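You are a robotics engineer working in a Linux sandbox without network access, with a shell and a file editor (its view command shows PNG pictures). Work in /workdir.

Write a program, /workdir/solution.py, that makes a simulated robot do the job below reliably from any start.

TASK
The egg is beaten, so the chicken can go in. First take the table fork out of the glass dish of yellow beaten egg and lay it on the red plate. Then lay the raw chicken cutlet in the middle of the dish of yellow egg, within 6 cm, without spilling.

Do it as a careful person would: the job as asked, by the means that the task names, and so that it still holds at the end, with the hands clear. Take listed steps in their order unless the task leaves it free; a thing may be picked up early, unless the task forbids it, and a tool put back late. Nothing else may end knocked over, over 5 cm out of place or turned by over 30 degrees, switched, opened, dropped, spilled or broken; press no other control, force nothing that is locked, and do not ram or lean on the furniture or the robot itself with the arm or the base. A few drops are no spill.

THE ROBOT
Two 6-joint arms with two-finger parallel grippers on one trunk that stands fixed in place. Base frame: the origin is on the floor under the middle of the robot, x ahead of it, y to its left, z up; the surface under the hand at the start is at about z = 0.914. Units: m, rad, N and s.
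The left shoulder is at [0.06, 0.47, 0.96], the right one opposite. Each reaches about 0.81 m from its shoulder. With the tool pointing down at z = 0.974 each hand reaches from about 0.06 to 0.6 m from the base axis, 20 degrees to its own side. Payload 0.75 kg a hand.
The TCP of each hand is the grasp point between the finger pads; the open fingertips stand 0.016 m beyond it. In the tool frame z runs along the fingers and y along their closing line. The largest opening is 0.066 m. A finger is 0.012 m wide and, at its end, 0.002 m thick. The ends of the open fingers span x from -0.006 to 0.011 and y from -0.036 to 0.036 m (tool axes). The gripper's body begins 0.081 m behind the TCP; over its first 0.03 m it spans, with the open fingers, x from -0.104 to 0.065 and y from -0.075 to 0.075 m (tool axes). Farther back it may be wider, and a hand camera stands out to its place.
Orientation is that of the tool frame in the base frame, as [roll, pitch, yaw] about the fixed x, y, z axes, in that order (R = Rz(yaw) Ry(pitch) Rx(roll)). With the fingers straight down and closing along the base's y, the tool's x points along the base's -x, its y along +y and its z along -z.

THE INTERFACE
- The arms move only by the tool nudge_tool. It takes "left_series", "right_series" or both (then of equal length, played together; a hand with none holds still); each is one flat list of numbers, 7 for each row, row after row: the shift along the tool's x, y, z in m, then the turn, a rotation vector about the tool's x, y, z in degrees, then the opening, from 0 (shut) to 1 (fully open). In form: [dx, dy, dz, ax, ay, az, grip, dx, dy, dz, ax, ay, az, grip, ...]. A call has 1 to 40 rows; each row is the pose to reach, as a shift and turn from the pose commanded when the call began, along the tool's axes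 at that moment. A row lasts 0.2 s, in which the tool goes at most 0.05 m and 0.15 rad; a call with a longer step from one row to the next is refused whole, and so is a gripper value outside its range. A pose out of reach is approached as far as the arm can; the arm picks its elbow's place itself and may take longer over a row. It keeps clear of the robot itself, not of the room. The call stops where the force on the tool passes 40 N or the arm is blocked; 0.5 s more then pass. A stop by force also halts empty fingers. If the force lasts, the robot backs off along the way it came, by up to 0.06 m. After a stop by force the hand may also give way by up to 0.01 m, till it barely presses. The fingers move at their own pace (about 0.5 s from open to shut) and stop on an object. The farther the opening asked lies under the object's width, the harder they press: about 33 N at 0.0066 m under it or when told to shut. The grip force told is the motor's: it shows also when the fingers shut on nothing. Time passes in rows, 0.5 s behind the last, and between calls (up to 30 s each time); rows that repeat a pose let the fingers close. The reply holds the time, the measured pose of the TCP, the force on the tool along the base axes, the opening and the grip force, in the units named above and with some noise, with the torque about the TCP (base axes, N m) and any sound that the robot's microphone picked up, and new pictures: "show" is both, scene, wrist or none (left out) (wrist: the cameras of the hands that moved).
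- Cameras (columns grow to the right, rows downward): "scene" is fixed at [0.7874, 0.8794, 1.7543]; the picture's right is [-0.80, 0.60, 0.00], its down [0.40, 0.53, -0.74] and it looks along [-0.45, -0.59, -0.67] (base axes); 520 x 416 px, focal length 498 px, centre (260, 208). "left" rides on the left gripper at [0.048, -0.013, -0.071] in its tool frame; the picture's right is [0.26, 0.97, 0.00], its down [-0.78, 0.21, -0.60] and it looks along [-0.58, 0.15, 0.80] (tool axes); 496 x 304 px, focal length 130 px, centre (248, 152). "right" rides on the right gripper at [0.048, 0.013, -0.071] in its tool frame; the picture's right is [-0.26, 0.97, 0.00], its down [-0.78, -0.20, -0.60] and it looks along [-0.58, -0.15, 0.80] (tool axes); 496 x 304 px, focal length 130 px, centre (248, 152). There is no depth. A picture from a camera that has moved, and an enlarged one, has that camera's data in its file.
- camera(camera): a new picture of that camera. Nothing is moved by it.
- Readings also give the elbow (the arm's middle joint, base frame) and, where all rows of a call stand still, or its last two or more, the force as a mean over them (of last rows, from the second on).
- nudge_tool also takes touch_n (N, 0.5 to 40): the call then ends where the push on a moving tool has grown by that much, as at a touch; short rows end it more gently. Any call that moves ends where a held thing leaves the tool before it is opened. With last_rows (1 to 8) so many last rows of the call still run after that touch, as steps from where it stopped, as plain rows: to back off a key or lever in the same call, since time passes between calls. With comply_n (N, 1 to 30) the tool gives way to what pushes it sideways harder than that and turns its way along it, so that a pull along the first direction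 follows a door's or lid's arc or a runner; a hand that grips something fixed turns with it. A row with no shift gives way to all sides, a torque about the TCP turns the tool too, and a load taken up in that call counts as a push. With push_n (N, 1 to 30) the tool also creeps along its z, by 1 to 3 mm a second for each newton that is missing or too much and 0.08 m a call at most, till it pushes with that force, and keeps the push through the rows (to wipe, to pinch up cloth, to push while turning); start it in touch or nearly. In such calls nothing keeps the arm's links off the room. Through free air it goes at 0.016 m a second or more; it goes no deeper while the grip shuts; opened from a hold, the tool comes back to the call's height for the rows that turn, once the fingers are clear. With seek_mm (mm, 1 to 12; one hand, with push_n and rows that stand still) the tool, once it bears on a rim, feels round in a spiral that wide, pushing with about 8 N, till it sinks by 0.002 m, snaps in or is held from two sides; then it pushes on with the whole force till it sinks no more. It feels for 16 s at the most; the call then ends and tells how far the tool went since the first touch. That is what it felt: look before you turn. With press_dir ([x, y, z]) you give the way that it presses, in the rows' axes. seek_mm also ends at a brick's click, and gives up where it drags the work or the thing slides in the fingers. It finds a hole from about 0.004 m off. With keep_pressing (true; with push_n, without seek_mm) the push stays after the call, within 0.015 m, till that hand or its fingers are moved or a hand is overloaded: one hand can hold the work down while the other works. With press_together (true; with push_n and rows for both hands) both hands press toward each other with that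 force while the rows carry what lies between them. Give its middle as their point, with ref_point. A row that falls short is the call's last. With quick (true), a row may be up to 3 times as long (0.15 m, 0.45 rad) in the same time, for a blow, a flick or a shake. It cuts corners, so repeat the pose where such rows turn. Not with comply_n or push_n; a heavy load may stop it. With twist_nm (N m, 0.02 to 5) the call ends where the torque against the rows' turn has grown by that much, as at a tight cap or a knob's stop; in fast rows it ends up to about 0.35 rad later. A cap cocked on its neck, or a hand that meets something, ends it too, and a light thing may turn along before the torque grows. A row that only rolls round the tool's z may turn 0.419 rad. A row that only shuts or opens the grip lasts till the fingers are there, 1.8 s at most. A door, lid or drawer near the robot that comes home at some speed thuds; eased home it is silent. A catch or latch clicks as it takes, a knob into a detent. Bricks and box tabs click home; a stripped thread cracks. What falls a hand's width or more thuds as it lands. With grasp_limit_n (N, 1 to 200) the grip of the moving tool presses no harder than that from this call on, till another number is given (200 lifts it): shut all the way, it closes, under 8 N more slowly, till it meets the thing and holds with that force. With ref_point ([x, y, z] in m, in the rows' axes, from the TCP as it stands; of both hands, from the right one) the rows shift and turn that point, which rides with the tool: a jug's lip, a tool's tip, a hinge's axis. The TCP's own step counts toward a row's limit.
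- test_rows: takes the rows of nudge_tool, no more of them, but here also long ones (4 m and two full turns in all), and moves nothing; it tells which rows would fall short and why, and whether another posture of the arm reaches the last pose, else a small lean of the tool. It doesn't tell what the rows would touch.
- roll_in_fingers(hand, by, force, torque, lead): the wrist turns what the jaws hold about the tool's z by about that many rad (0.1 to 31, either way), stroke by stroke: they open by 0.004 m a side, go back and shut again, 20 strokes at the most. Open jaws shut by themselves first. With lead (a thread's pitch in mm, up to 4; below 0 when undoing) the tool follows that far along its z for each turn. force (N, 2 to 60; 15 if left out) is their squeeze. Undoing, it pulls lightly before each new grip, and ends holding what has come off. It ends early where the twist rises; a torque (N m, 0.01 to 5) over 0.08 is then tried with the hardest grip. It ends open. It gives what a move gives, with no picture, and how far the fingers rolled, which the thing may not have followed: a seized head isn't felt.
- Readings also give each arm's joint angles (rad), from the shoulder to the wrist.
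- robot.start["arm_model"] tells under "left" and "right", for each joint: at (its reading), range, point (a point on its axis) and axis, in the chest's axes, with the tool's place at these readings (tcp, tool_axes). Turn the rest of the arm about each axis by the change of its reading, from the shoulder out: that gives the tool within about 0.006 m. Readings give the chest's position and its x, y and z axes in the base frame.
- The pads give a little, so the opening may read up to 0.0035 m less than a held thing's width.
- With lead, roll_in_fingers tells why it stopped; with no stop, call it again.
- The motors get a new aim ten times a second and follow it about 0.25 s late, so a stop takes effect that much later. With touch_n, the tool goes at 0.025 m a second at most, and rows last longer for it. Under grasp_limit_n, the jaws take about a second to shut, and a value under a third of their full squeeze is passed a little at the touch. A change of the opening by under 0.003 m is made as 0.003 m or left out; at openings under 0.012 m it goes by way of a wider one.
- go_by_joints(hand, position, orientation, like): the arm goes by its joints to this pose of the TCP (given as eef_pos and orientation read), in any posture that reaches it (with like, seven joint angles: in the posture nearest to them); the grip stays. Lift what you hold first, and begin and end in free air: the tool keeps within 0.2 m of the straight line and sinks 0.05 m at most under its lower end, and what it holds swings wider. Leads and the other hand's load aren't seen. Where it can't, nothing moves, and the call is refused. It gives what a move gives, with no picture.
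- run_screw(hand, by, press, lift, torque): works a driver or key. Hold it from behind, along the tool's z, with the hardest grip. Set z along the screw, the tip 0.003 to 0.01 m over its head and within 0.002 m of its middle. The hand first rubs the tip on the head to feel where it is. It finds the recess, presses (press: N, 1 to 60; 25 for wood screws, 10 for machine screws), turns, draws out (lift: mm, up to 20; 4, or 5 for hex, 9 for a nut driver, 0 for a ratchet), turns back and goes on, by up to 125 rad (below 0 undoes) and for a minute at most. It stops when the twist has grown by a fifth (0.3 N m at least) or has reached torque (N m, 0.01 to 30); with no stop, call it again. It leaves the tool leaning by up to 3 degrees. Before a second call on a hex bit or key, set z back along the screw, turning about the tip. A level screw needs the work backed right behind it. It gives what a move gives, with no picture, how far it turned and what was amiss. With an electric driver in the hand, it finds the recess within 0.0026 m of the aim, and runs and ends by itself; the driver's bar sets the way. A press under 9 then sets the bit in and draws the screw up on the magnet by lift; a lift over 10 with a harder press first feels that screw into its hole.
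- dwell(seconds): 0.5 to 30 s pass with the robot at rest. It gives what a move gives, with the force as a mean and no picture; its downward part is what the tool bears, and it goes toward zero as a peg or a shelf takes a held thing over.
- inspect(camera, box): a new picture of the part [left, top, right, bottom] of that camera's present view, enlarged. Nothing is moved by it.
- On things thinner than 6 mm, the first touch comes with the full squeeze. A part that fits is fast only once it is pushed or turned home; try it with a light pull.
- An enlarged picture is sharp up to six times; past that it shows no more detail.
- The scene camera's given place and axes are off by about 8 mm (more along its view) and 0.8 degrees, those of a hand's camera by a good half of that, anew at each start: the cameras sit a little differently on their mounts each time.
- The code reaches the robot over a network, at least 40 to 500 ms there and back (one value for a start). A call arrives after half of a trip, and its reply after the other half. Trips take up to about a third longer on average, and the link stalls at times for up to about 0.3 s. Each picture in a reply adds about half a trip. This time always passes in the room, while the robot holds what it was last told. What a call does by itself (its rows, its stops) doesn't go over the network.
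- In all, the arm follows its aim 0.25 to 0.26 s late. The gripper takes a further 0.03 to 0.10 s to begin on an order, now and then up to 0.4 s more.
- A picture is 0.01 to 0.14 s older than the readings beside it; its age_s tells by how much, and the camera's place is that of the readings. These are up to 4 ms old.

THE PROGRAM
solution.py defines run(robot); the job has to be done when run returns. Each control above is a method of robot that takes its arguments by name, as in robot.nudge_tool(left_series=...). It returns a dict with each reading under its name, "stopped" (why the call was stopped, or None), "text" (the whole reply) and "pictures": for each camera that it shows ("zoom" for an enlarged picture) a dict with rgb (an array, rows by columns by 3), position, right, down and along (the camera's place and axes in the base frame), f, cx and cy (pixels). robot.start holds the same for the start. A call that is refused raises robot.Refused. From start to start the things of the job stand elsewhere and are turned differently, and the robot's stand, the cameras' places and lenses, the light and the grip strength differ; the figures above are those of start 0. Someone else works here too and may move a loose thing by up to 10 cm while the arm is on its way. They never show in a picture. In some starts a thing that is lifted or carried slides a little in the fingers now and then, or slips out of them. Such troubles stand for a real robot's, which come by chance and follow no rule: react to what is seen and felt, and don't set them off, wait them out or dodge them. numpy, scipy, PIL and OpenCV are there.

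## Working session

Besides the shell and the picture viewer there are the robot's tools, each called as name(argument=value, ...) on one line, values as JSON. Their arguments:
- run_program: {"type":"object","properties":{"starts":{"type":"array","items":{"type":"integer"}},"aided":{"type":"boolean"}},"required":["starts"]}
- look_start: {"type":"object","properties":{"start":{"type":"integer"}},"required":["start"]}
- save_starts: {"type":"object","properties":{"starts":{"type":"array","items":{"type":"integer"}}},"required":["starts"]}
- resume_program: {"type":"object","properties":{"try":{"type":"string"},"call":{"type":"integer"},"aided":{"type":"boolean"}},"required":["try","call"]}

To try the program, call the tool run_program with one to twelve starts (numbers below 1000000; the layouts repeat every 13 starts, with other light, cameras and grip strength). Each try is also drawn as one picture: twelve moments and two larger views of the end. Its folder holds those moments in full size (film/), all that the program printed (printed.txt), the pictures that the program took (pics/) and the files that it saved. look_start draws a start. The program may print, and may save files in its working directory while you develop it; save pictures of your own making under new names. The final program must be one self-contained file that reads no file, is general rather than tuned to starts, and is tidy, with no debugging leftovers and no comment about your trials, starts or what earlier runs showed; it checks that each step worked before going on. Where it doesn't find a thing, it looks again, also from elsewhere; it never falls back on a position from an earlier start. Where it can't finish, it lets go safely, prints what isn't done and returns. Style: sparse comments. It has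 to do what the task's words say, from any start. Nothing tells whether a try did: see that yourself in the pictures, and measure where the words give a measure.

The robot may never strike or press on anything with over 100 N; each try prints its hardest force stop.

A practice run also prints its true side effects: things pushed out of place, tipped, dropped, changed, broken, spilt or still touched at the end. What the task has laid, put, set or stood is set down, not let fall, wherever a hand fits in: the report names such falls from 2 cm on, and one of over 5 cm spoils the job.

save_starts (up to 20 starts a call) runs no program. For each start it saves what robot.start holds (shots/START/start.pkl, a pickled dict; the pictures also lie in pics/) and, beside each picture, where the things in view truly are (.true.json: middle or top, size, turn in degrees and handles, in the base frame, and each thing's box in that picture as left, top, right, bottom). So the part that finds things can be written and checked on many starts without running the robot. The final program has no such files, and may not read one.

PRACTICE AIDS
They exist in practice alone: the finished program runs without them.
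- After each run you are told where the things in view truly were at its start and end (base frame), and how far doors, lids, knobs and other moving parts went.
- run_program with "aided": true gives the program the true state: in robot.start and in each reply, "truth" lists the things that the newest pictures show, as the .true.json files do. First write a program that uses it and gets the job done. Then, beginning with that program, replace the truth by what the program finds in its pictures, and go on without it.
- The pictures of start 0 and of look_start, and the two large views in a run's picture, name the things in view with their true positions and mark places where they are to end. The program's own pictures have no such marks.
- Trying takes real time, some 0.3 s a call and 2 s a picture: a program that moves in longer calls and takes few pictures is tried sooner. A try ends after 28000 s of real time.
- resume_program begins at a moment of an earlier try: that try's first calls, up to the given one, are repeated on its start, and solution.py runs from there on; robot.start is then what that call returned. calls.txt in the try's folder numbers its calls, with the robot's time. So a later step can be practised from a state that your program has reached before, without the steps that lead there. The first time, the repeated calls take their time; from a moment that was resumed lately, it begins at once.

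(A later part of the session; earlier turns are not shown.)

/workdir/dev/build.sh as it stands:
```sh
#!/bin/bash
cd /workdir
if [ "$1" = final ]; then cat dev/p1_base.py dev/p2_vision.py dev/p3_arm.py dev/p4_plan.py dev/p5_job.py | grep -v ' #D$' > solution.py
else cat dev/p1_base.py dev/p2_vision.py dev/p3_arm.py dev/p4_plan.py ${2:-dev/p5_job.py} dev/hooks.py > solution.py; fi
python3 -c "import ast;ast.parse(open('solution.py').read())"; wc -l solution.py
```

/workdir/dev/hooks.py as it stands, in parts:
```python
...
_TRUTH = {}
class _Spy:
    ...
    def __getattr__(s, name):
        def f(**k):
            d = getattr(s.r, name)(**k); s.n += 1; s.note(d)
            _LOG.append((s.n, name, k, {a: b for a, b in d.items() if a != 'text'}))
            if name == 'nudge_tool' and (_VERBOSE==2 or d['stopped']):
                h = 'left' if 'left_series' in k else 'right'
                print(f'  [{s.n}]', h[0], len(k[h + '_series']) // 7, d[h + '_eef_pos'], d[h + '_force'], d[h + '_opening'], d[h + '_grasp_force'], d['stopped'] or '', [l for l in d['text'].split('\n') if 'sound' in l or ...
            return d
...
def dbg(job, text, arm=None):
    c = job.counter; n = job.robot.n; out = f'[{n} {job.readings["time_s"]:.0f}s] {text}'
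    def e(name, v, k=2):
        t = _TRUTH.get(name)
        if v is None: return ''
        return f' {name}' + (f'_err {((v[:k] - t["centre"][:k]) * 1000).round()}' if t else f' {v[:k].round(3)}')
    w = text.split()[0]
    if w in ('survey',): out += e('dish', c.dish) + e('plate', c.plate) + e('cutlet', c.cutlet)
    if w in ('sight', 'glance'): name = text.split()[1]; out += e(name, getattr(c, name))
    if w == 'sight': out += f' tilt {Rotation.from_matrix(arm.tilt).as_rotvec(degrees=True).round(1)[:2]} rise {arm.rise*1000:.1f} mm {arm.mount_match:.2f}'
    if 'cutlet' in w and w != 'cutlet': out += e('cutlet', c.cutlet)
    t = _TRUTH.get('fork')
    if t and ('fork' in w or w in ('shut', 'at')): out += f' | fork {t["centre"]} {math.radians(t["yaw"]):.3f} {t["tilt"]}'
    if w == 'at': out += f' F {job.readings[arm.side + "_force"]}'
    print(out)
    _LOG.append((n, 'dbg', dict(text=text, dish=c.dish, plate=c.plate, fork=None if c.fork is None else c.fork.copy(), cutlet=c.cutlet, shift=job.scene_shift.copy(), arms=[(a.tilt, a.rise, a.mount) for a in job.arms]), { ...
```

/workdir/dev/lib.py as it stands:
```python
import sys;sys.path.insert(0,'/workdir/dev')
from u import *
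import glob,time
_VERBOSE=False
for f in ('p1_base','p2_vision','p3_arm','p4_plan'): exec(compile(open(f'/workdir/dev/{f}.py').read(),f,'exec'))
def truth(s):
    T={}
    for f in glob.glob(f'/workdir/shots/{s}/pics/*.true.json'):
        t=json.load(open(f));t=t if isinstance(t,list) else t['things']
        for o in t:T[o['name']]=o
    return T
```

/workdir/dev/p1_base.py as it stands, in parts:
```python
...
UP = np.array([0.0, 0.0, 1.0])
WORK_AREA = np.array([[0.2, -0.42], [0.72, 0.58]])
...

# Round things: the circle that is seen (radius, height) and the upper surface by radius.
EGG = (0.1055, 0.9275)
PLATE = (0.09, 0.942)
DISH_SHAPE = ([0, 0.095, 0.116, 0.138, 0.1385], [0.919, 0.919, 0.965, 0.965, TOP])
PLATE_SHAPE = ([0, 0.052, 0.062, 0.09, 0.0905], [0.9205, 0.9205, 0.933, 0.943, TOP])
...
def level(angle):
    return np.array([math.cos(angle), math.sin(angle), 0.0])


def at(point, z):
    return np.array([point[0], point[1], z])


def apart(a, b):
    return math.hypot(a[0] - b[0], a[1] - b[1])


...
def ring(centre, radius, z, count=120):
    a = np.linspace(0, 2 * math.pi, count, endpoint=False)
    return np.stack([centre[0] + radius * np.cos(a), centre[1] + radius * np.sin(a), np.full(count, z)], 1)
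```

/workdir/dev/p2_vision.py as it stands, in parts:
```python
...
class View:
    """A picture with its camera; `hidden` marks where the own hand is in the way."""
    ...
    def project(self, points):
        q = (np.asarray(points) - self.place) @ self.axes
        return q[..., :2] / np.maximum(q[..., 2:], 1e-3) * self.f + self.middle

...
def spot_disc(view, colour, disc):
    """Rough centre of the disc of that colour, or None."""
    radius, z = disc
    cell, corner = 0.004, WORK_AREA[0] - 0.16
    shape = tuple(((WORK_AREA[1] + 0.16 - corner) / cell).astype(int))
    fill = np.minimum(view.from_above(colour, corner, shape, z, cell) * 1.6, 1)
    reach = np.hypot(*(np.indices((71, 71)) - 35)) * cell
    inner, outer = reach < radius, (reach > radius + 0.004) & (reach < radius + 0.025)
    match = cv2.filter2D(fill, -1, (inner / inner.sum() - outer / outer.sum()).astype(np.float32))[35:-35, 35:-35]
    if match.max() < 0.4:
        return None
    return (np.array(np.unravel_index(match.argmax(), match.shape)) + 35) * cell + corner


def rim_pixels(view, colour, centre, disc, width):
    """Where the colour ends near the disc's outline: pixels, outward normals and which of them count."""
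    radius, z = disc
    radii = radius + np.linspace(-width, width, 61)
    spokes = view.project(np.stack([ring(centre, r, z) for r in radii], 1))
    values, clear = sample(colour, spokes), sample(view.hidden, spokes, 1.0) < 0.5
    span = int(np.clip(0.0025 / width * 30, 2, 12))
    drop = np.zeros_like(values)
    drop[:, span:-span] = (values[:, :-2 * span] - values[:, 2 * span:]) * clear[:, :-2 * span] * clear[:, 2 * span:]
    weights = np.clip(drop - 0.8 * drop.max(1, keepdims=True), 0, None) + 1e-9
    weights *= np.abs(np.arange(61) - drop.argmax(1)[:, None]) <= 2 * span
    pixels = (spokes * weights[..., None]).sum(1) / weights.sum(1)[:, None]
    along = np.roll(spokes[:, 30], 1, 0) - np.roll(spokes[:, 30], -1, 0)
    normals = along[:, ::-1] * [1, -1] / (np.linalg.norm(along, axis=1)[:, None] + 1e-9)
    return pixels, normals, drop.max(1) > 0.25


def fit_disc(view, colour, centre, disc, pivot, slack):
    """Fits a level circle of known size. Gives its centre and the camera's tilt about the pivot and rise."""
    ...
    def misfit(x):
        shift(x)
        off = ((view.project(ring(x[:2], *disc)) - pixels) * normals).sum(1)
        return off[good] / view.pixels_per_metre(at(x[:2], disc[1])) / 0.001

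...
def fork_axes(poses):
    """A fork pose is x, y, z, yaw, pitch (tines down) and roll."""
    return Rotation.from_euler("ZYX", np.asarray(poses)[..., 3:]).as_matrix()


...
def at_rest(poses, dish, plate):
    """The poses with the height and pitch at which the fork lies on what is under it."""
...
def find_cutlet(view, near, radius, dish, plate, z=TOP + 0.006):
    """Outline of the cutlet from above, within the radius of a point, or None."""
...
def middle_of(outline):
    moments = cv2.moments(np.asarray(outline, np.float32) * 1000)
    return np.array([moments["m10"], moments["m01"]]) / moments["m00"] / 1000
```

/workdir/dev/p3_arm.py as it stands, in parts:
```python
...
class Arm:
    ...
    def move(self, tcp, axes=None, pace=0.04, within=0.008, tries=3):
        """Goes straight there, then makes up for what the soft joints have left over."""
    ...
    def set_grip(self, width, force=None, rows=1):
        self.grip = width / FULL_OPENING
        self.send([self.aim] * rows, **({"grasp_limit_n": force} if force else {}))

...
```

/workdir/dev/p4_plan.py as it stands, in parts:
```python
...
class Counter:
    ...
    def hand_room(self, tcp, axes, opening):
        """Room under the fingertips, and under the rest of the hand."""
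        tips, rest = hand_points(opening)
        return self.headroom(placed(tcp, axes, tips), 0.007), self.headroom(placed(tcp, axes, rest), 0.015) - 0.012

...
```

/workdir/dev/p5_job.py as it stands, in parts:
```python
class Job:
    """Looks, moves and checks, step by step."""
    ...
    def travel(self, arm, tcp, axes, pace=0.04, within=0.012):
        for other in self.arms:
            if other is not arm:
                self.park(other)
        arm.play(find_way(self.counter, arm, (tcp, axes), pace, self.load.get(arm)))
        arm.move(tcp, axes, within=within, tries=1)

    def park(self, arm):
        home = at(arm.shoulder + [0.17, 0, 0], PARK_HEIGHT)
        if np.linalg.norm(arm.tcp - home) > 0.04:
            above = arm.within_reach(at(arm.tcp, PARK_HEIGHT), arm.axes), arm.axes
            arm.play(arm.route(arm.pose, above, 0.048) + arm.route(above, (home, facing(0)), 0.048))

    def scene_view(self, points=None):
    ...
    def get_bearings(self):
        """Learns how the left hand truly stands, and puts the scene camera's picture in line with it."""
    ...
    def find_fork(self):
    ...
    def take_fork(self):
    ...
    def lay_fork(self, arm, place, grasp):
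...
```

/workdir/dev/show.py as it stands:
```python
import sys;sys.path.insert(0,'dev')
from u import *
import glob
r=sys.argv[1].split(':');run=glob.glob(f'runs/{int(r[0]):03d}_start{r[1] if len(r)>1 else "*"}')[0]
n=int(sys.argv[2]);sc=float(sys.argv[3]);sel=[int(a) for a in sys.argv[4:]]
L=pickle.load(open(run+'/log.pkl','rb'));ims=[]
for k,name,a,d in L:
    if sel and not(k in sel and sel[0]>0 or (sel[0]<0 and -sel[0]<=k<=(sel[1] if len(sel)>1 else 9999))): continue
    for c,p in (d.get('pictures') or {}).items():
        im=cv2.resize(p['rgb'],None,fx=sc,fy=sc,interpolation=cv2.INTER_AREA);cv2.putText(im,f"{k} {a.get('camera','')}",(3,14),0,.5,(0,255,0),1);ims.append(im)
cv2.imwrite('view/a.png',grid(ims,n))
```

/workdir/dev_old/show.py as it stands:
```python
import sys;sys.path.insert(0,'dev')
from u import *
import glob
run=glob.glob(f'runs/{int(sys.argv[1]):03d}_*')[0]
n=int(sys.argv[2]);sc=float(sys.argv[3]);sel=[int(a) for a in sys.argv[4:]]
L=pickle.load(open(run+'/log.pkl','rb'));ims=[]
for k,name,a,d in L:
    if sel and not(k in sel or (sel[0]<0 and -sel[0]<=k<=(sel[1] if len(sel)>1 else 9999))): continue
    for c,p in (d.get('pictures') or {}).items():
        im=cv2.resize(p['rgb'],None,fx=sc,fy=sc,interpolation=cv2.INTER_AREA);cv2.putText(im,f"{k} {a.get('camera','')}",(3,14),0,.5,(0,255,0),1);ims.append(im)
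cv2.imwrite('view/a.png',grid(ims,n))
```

View /workdir/view/b.png

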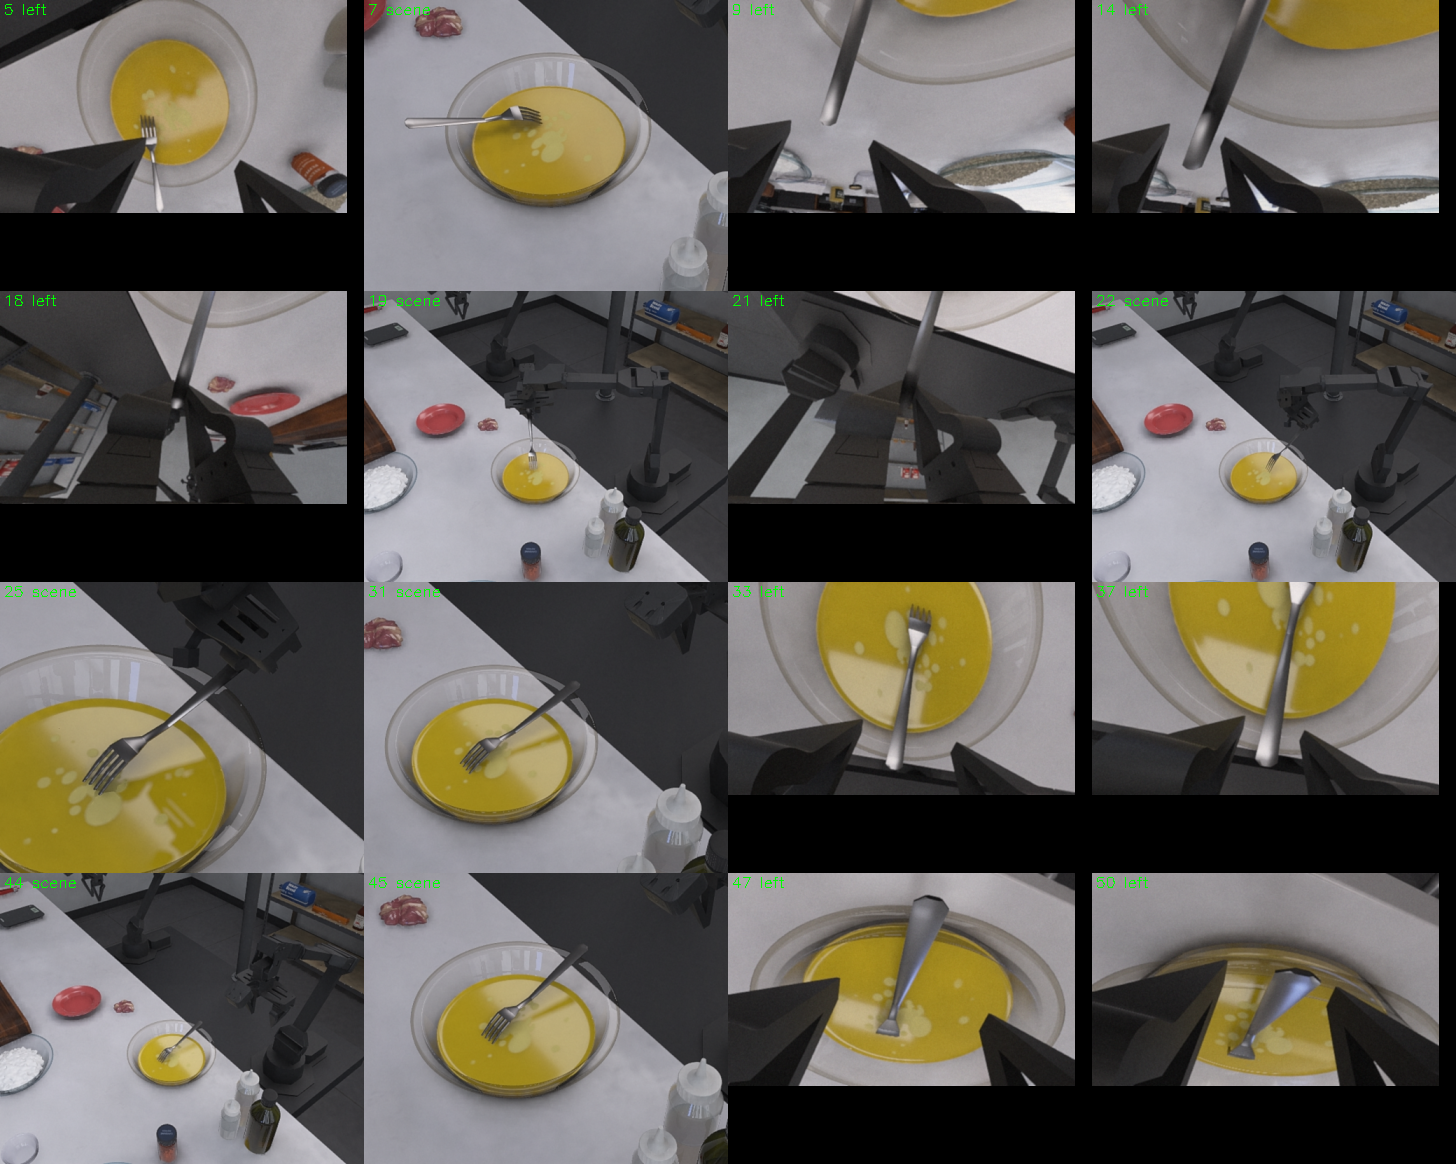

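View /workdir/view/a.png

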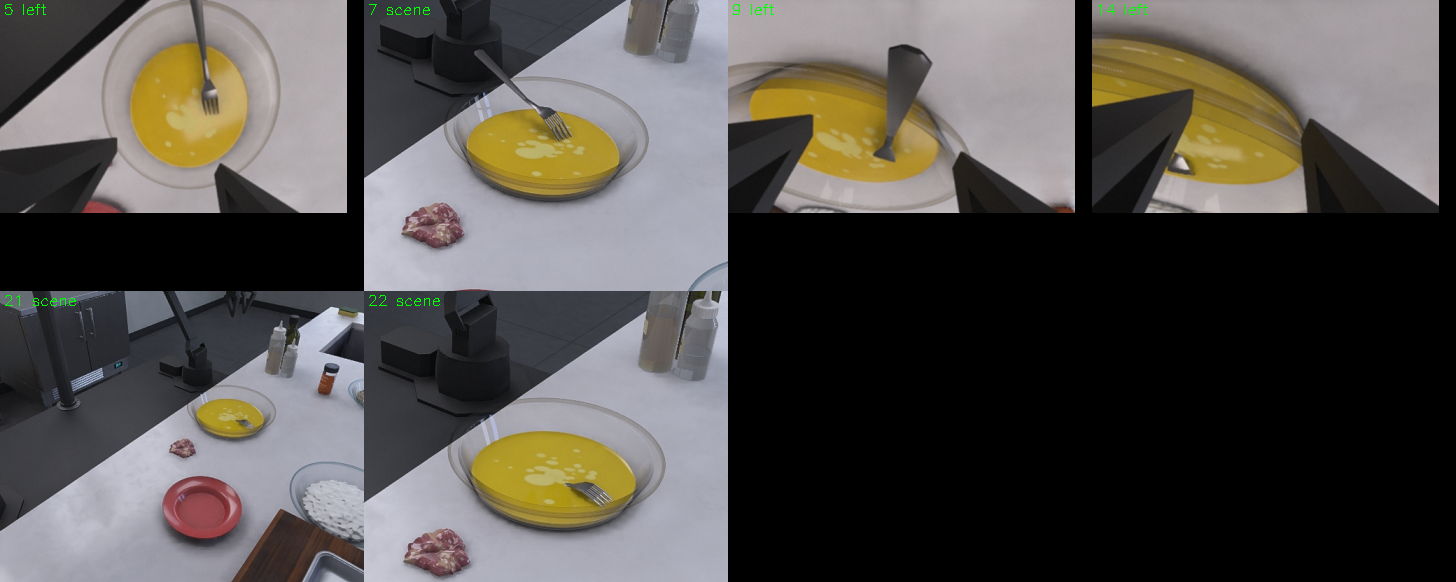

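```bash
cd /workdir && python3 - <<'E'
p=open('dev/hooks.py').read()
p=p.replace("    print(out)\n","    open('dbg.txt','a').write(out+'\\n')\n")
p=p.replace("                print(f'  [{s.n}]'","                print(file=open('dbg.txt','a'), *(f'  [{s.n}]'").replace("if 'sound' in l or 'heard' in l] or '')","if 'sound' in l or 'heard' in l] or ''))")
open('dev/hooks.py','w').write(p)
E
cat dev/p5_job.py > /tmp/e.py; cat >> /tmp/e.py <<'E'
def run(robot):
    job=Job(robot);job.get_bearings();c=job.counter
    def T(t):
        job.scene_view(ring(c.fork,.16,.95));f=_TRUTH['fork'];print(t,round(job.readings['time_s'],1),f['centre'],f['yaw'],f['tilt'],'r',round(apart(f['centre'],_TRUTH['dish']['centre']),3))
    for back,dz in ((.092,.002),(.105,0),(.115,-.002),(None,0)):
        job.find_fork()
        arm,place,ax=job.take_fork()
        pose=c.at_rest([*(c.dish-back*level(.6)[:2]),0,.6,0,0] if back else [.5,.125,0,-.1,0,0])[0]
        F=fork_axes(pose);tcp,axes=pose[:3]+F@place+dz*UP,F@ax
        tcp=tcp+max(0,-c.hand_room(tcp,axes,.036)[0])*UP
        job.travel(arm,tcp+.065*UP,axes,pace=.03);arm.move(tcp+.02*UP,axes,pace=.015,within=.003);arm.move(tcp,axes,pace=.006,within=.002,tries=2)
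        c.fork=pose;print('plan',pose);T('held')
        arm.set_grip(arm.opening+.006);T('open a bit');robot.dwell(seconds=2);T('wait');arm.set_grip(.036);T('open')
        job.load.pop(arm);arm.move(arm.tcp+.07*UP,pace=.02,within=.02,tries=1);T('up');job.park(arm);T('parked')
    job.find_fork();arm,place,ax=job.take_fork();T('lifted');job.lay_fork(arm,place,ax);T('end')
E
dev/build.sh dev /tmp/e.py
```

```text
1201 solution.py
```

run_program(starts=[7], aided=true)

```text
start 7: the program crashed; ended at 54 s after 38 calls; force stops 0; side effects: none; picture: runs/011_start7/film.png
truly, at the start (base frame, m): table fork middle [0.354, 0.284, 0.963], turned 49.0 degrees; red side plate middle [0.539, -0.006, 0.928], turned 97.0 degrees; chicken cutlet middle [0.357, 0.05, 0.921]; egg pie dish middle [0.442, 0.319, 0.94], turned 83.0 degrees; nozzle cap middle [0.395, 0.66, 1.041], turned -80.0 degrees; oil squeeze bottle middle [0.336, 0.652, 1.0], turned -80.0 degrees; vinegar squeeze bottle middle [0.395, 0.66, 0.972], turned -80.0 degrees; cayenne jar lid middle [0.559, 0.616, 1.014], turned -38.0 degrees; cayenne pepper jar middle [0.559, 0.616, 0.966], turned -38.0 degrees; lid middle [0.354, 0.726, 1.109], turned -90.0 degrees; olive oil bottle middle [0.354, 0.726, 1.015], turned -90.0 degrees
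truly, at the end (base frame, m): table fork middle [0.414, 0.302, 0.951], turned 34.0 degrees; red side plate middle [0.539, -0.006, 0.928], turned 97.0 degrees; chicken cutlet middle [0.357, 0.05, 0.921]; egg pie dish middle [0.442, 0.319, 0.94], turned 83.0 degrees; oil squeeze bottle middle [0.336, 0.652, 1.0], turned -80.0 degrees; nozzle cap middle [0.336, 0.652, 1.096], turned -80.0 degrees; nozzle cap middle [0.395, 0.66, 1.041], turned -80.0 degrees; vinegar squeeze bottle middle [0.395, 0.66, 0.972], turned -80.0 degrees; cayenne jar lid middle [0.559, 0.616, 1.014], turned -38.0 degrees; cayenne pepper jar middle [0.559, 0.616, 0.966], turned -38.0 degrees
plan [0.3682 0.2739 0.9606 0.6    0.3544 0.    ]
held 29.6 [0.362, 0.262, 0.969] 31.0 22 r 0.098
open a bit 31.2 [0.42, 0.302, 0.951] 32.0 13 r 0.028
wait 31.2 [0.42, 0.302, 0.951] 32.0 13 r 0.028
open 35.3 [0.42, 0.302, 0.951] 32.0 13 r 0.028
up 37.2 [0.42, 0.302, 0.951] 32.0 13 r 0.028
parked 40.4 [0.42, 0.302, 0.951] 32.0 13 r 0.028
Traceback (most recent call last):
  File "solution.py", line 1183, in run
    try: _run(_Spy(robot))
         ~~~~^^^^^^^^^^^^^
  File "solution.py", line 1148, in run
    arm,place,ax=job.take_fork()
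                 ~~~~~~~~~~~~~^^
  File "solution.py", line 980, in take_fork
    arm.move(arm.tcp + max(DISH_TOP + 0.016 - lowest, 0.03) * UP, pace=0.02, within=0.01, tries=1)
    ~~~~~~~~^^^^^^^^^^^^^^^^^^^^^^^^^^^^^^^^^^^^^^^^^^^^^^^^^^^^^^^^^^^^^^^^^^^^^^^^^^^^^^^^^^^^^^
  File "solution.py", line 589, in move
    self.play(self.route(self.pose, (tcp, axes), pace))
    ~~~~~~~~~^^^^^^^^^^^^^^^^^^^^^^^^^^^^^^^^^^^^^^^^^^
  File "solution.py", line 575, in play
    self.send(aims[first:first + 40], **options)
    ~~~~~~~~~^^^^^^^^^^^^^^^^^^^^^^^^^^^^^^^^^^^
  File "solution.py", line 558, in send
    raise Trouble(f"the {self.side} arm was stopped: {reply['stopped']}")
<run_path>.Trouble: the left arm was stopped: stopped in row 5 (left hand): the held thing left the tool; the commanded pose is now the measured one
```

```bash
cd /workdir && tail -9 runs/011_start7/dbg.txt | cut -c1-200; python3 dev/show.py 11 4 0.75 -18 40;cp view/a.png view/b.png; python3 dev/show.py 10:3 4 0.75 7 9 12 22 24 26 27 28; python3 - <<'E'
import cv2,numpy as np
a=cv2.imread('/workdir/view/b.png');b=cv2.imread('/workdir/view/a.png');cv2.imwrite('/workdir/view/a.png',np.vstack([a,b]))
E
```

```text
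[12 20s] at grasp [0.3103 0.2348 0.9884] [0.3103 0.2341 0.9889] | fork [0.354, 0.284, 0.963] 0.855 21 F [3.0, -2.1, 8.0]
[13 22s] shut 0.0124 | fork [0.355, 0.284, 0.962] 0.855 21
[30 40s] find_fork [ 0.4153  0.3174  0.9495  0.5745  0.2388 -0.1529] 0.67 | fork [0.42, 0.302, 0.951] 0.559 13
[30 40s] plan left 0.9 s -0.070 beta 30 flip 0
[32 46s] sight dish True dish_err [0. 8.] tilt [-2.4 -0.5] rise -3.3 mm 0.90
[32 46s] sight_fork [ 0.4212  0.3089  0.9511  0.6181  0.2576 -0.0018] 0.62 | fork [0.42, 0.302, 0.951] 0.559 13
[36 50s] at grasp [0.3666 0.27   0.9713] [0.3665 0.2704 0.9711] | fork [0.42, 0.302, 0.951] 0.559 13 F [1.3, -0.1, 3.5]
[37 52s] shut 0.0138 | fork [0.42, 0.302, 0.951] 0.559 13
  [38] l 5 [0.3669, 0.2709, 1.0307] [1.0, -2.8, 3.2] 0.0 24.1 stopped in row 5 (left hand): the held thing left the tool; the commanded pose is now the measured one 
```

View /workdir/view/a.png

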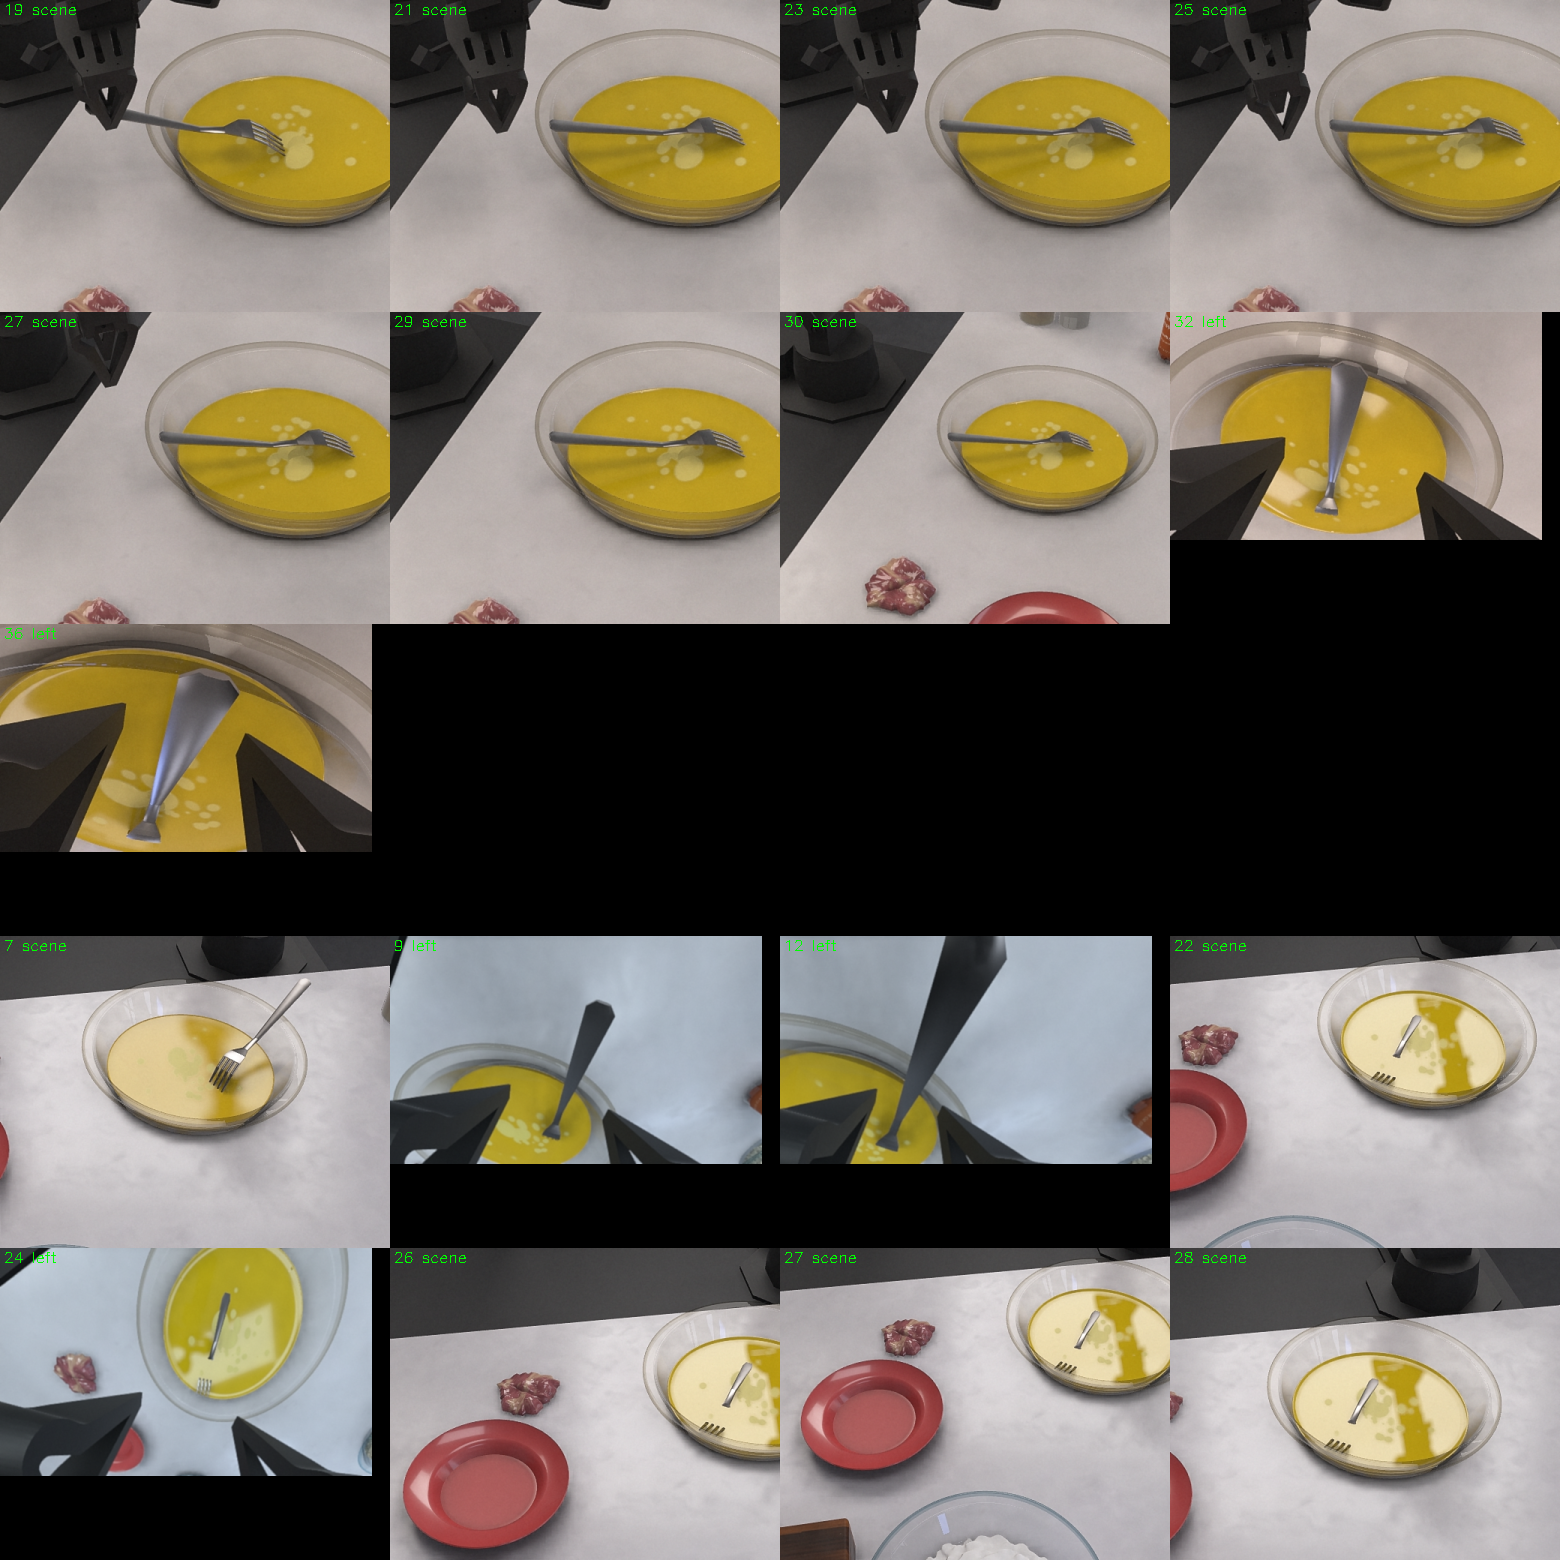

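```bash
cd /workdir && python3 - <<'E'
p=open('dev/p1_base.py').read()
p=p.replace('''# Round things: the circle that is seen (radius, height) and the upper surface by radius.
EGG = (0.1055, 0.9275)
PLATE = (0.09, 0.942)
''','''# Round things: the circle that is seen (radius, height, the slant of view at which the side below it shows)
# and the upper surface by radius.
EGG = (0.1055, 0.9275, 0.45)
PLATE = (0.09, 0.942, 1.3)
''')
open('dev/p1_base.py','w').write(p)
p=open('dev/p2_vision.py').read()
p=p.replace('''    radius, z = disc
    cell, corner = 0.004''','''    radius, z, _ = disc
    cell, corner = 0.004''')
p=p.replace('''    radius, z = disc
    radii =''','''    radius, z, slant = disc
    rim = ring(centre, radius, z)
    sharp = ((view.place - rim) * (rim - at(centre, z))).sum(1) / radius < slant * (view.place[2] - z)
    radii =''')
p=p.replace("return pixels, normals, drop.max(1) > 0.25","return pixels, normals, sharp & (drop.max(1) > 0.25)")
p=p.replace("view.project(ring(x[:2], *disc))","view.project(ring(x[:2], *disc[:2]))")
open('dev/p2_vision.py','w').write(p)
E
cat > /tmp/t3.py <<'E'
exec(open('/workdir/dev/lib.py').read())
for s in range(13):
    if s==8: continue
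    T=truth(s);st=pickle.load(open(f'shots/{s}/start.pkl','rb'));v=View(st['pictures']['scene']);out=[]
    D=np.array(T['egg pie dish']['centre'][:2]);P=np.array(T['red side plate']['centre'][:2])
    for sl in (1e-4,.008):
        e=[]
        for col,disc,c in((v.yellow,EGG,D),(v.red,PLATE,P)):
            r=spot_disc(v,col,disc);f=fit_disc(v,col,r,disc,v.place,[1e-4,1e-4,sl]);e.append(np.r_[f[0]-c,f[2]]*1000 if f else np.full(3,np.nan))
        out.append(f'D {e[0].round()} P {e[1].round()} diff {(e[1]-e[0])[:2].round()}')
    o=find_cutlet(v,WORK_AREA.mean(0),.5,D,P)
    print(s,*out,'C',((middle_of(o)-T['chicken cutlet']['centre'][:2])*1000).round())
E
python3 /tmp/t3.py
```

```text
0 D [1. 7. 0.] P [-0. 11.  0.] diff [-2.  5.] D [0. 6. 1.] P [-2.  7.  3.] diff [-2.  2.] C [1. 4.]
1 D [-21.  25.  -0.] P [-10.   3.  -0.] diff [ 11. -22.] D [-15.  -1. -14.] P [ -9. -17. -18.] diff [  6. -16.] C [-15.   6.]
2 D [ 9. -1.  0.] P [ 6.  0. -0.] diff [-3.  1.] D [ 4. -1.  5.] P [ 7.  1. -1.] diff [2. 2.] C [ 7. -3.]
3 D [nan nan nan] P [-14.   2.  -0.] diff [nan nan] D [ -3.   1. -17.] P [ -6.   3. -12.] diff [-3.  1.] C [-21.   1.]
4 D [ -3. -28.   0.] P [  1. -16.   0.] diff [ 4. 11.] D [ -9. -17.   7.] P [ -1. -13.   5.] diff [8. 4.] C [ -0. -24.]
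5 D [  9. -27.   0.] P [  7. -17.   0.] diff [-2. 10.] D [  1. -14.  13.] P [  2. -11.  14.] diff [1. 3.] C [  1. -18.]
6 D [-5.  2.  0.] P [-4.  9.  0.] diff [1. 7.] D [-7.  1.  4.] P [-9. -0. 13.] diff [-2. -2.] C [-1.  4.]
7 D [-3. 10. -0.] P [ 1. -0. -0.] diff [  4. -10.] D [ 0. -3. -9.] P [ 1. -4. -7.] diff [ 1. -2.] C [-1. -1.]
9 D [-6. 12. -0.] P [-5. 11. -0.] diff [ 1. -2.] D [-1. 11. -4.] P [-0. 12. -5.] diff [0. 1.] C [-6.  9.]
10 D [15.  4.  0.] P [13.  6.  0.] diff [-2.  2.] D [11.  4.  5.] P [9. 4. 8.] diff [-2. -1.] C [16.  3.]
11 D [-3. -2. -0.] P [ 1. -1. -0.] diff [4. 1.] D [ 1. -1. -3.] P [ 3.  1. -2.] diff [2. 2.] C [-1. -6.]
12 D [-5.  2. -0.] P [1. 7. 0.] diff [6. 5.] D [-3.  3. -3.] P [1. 6. 1.] diff [4. 3.] C [ 0. -1.]
```

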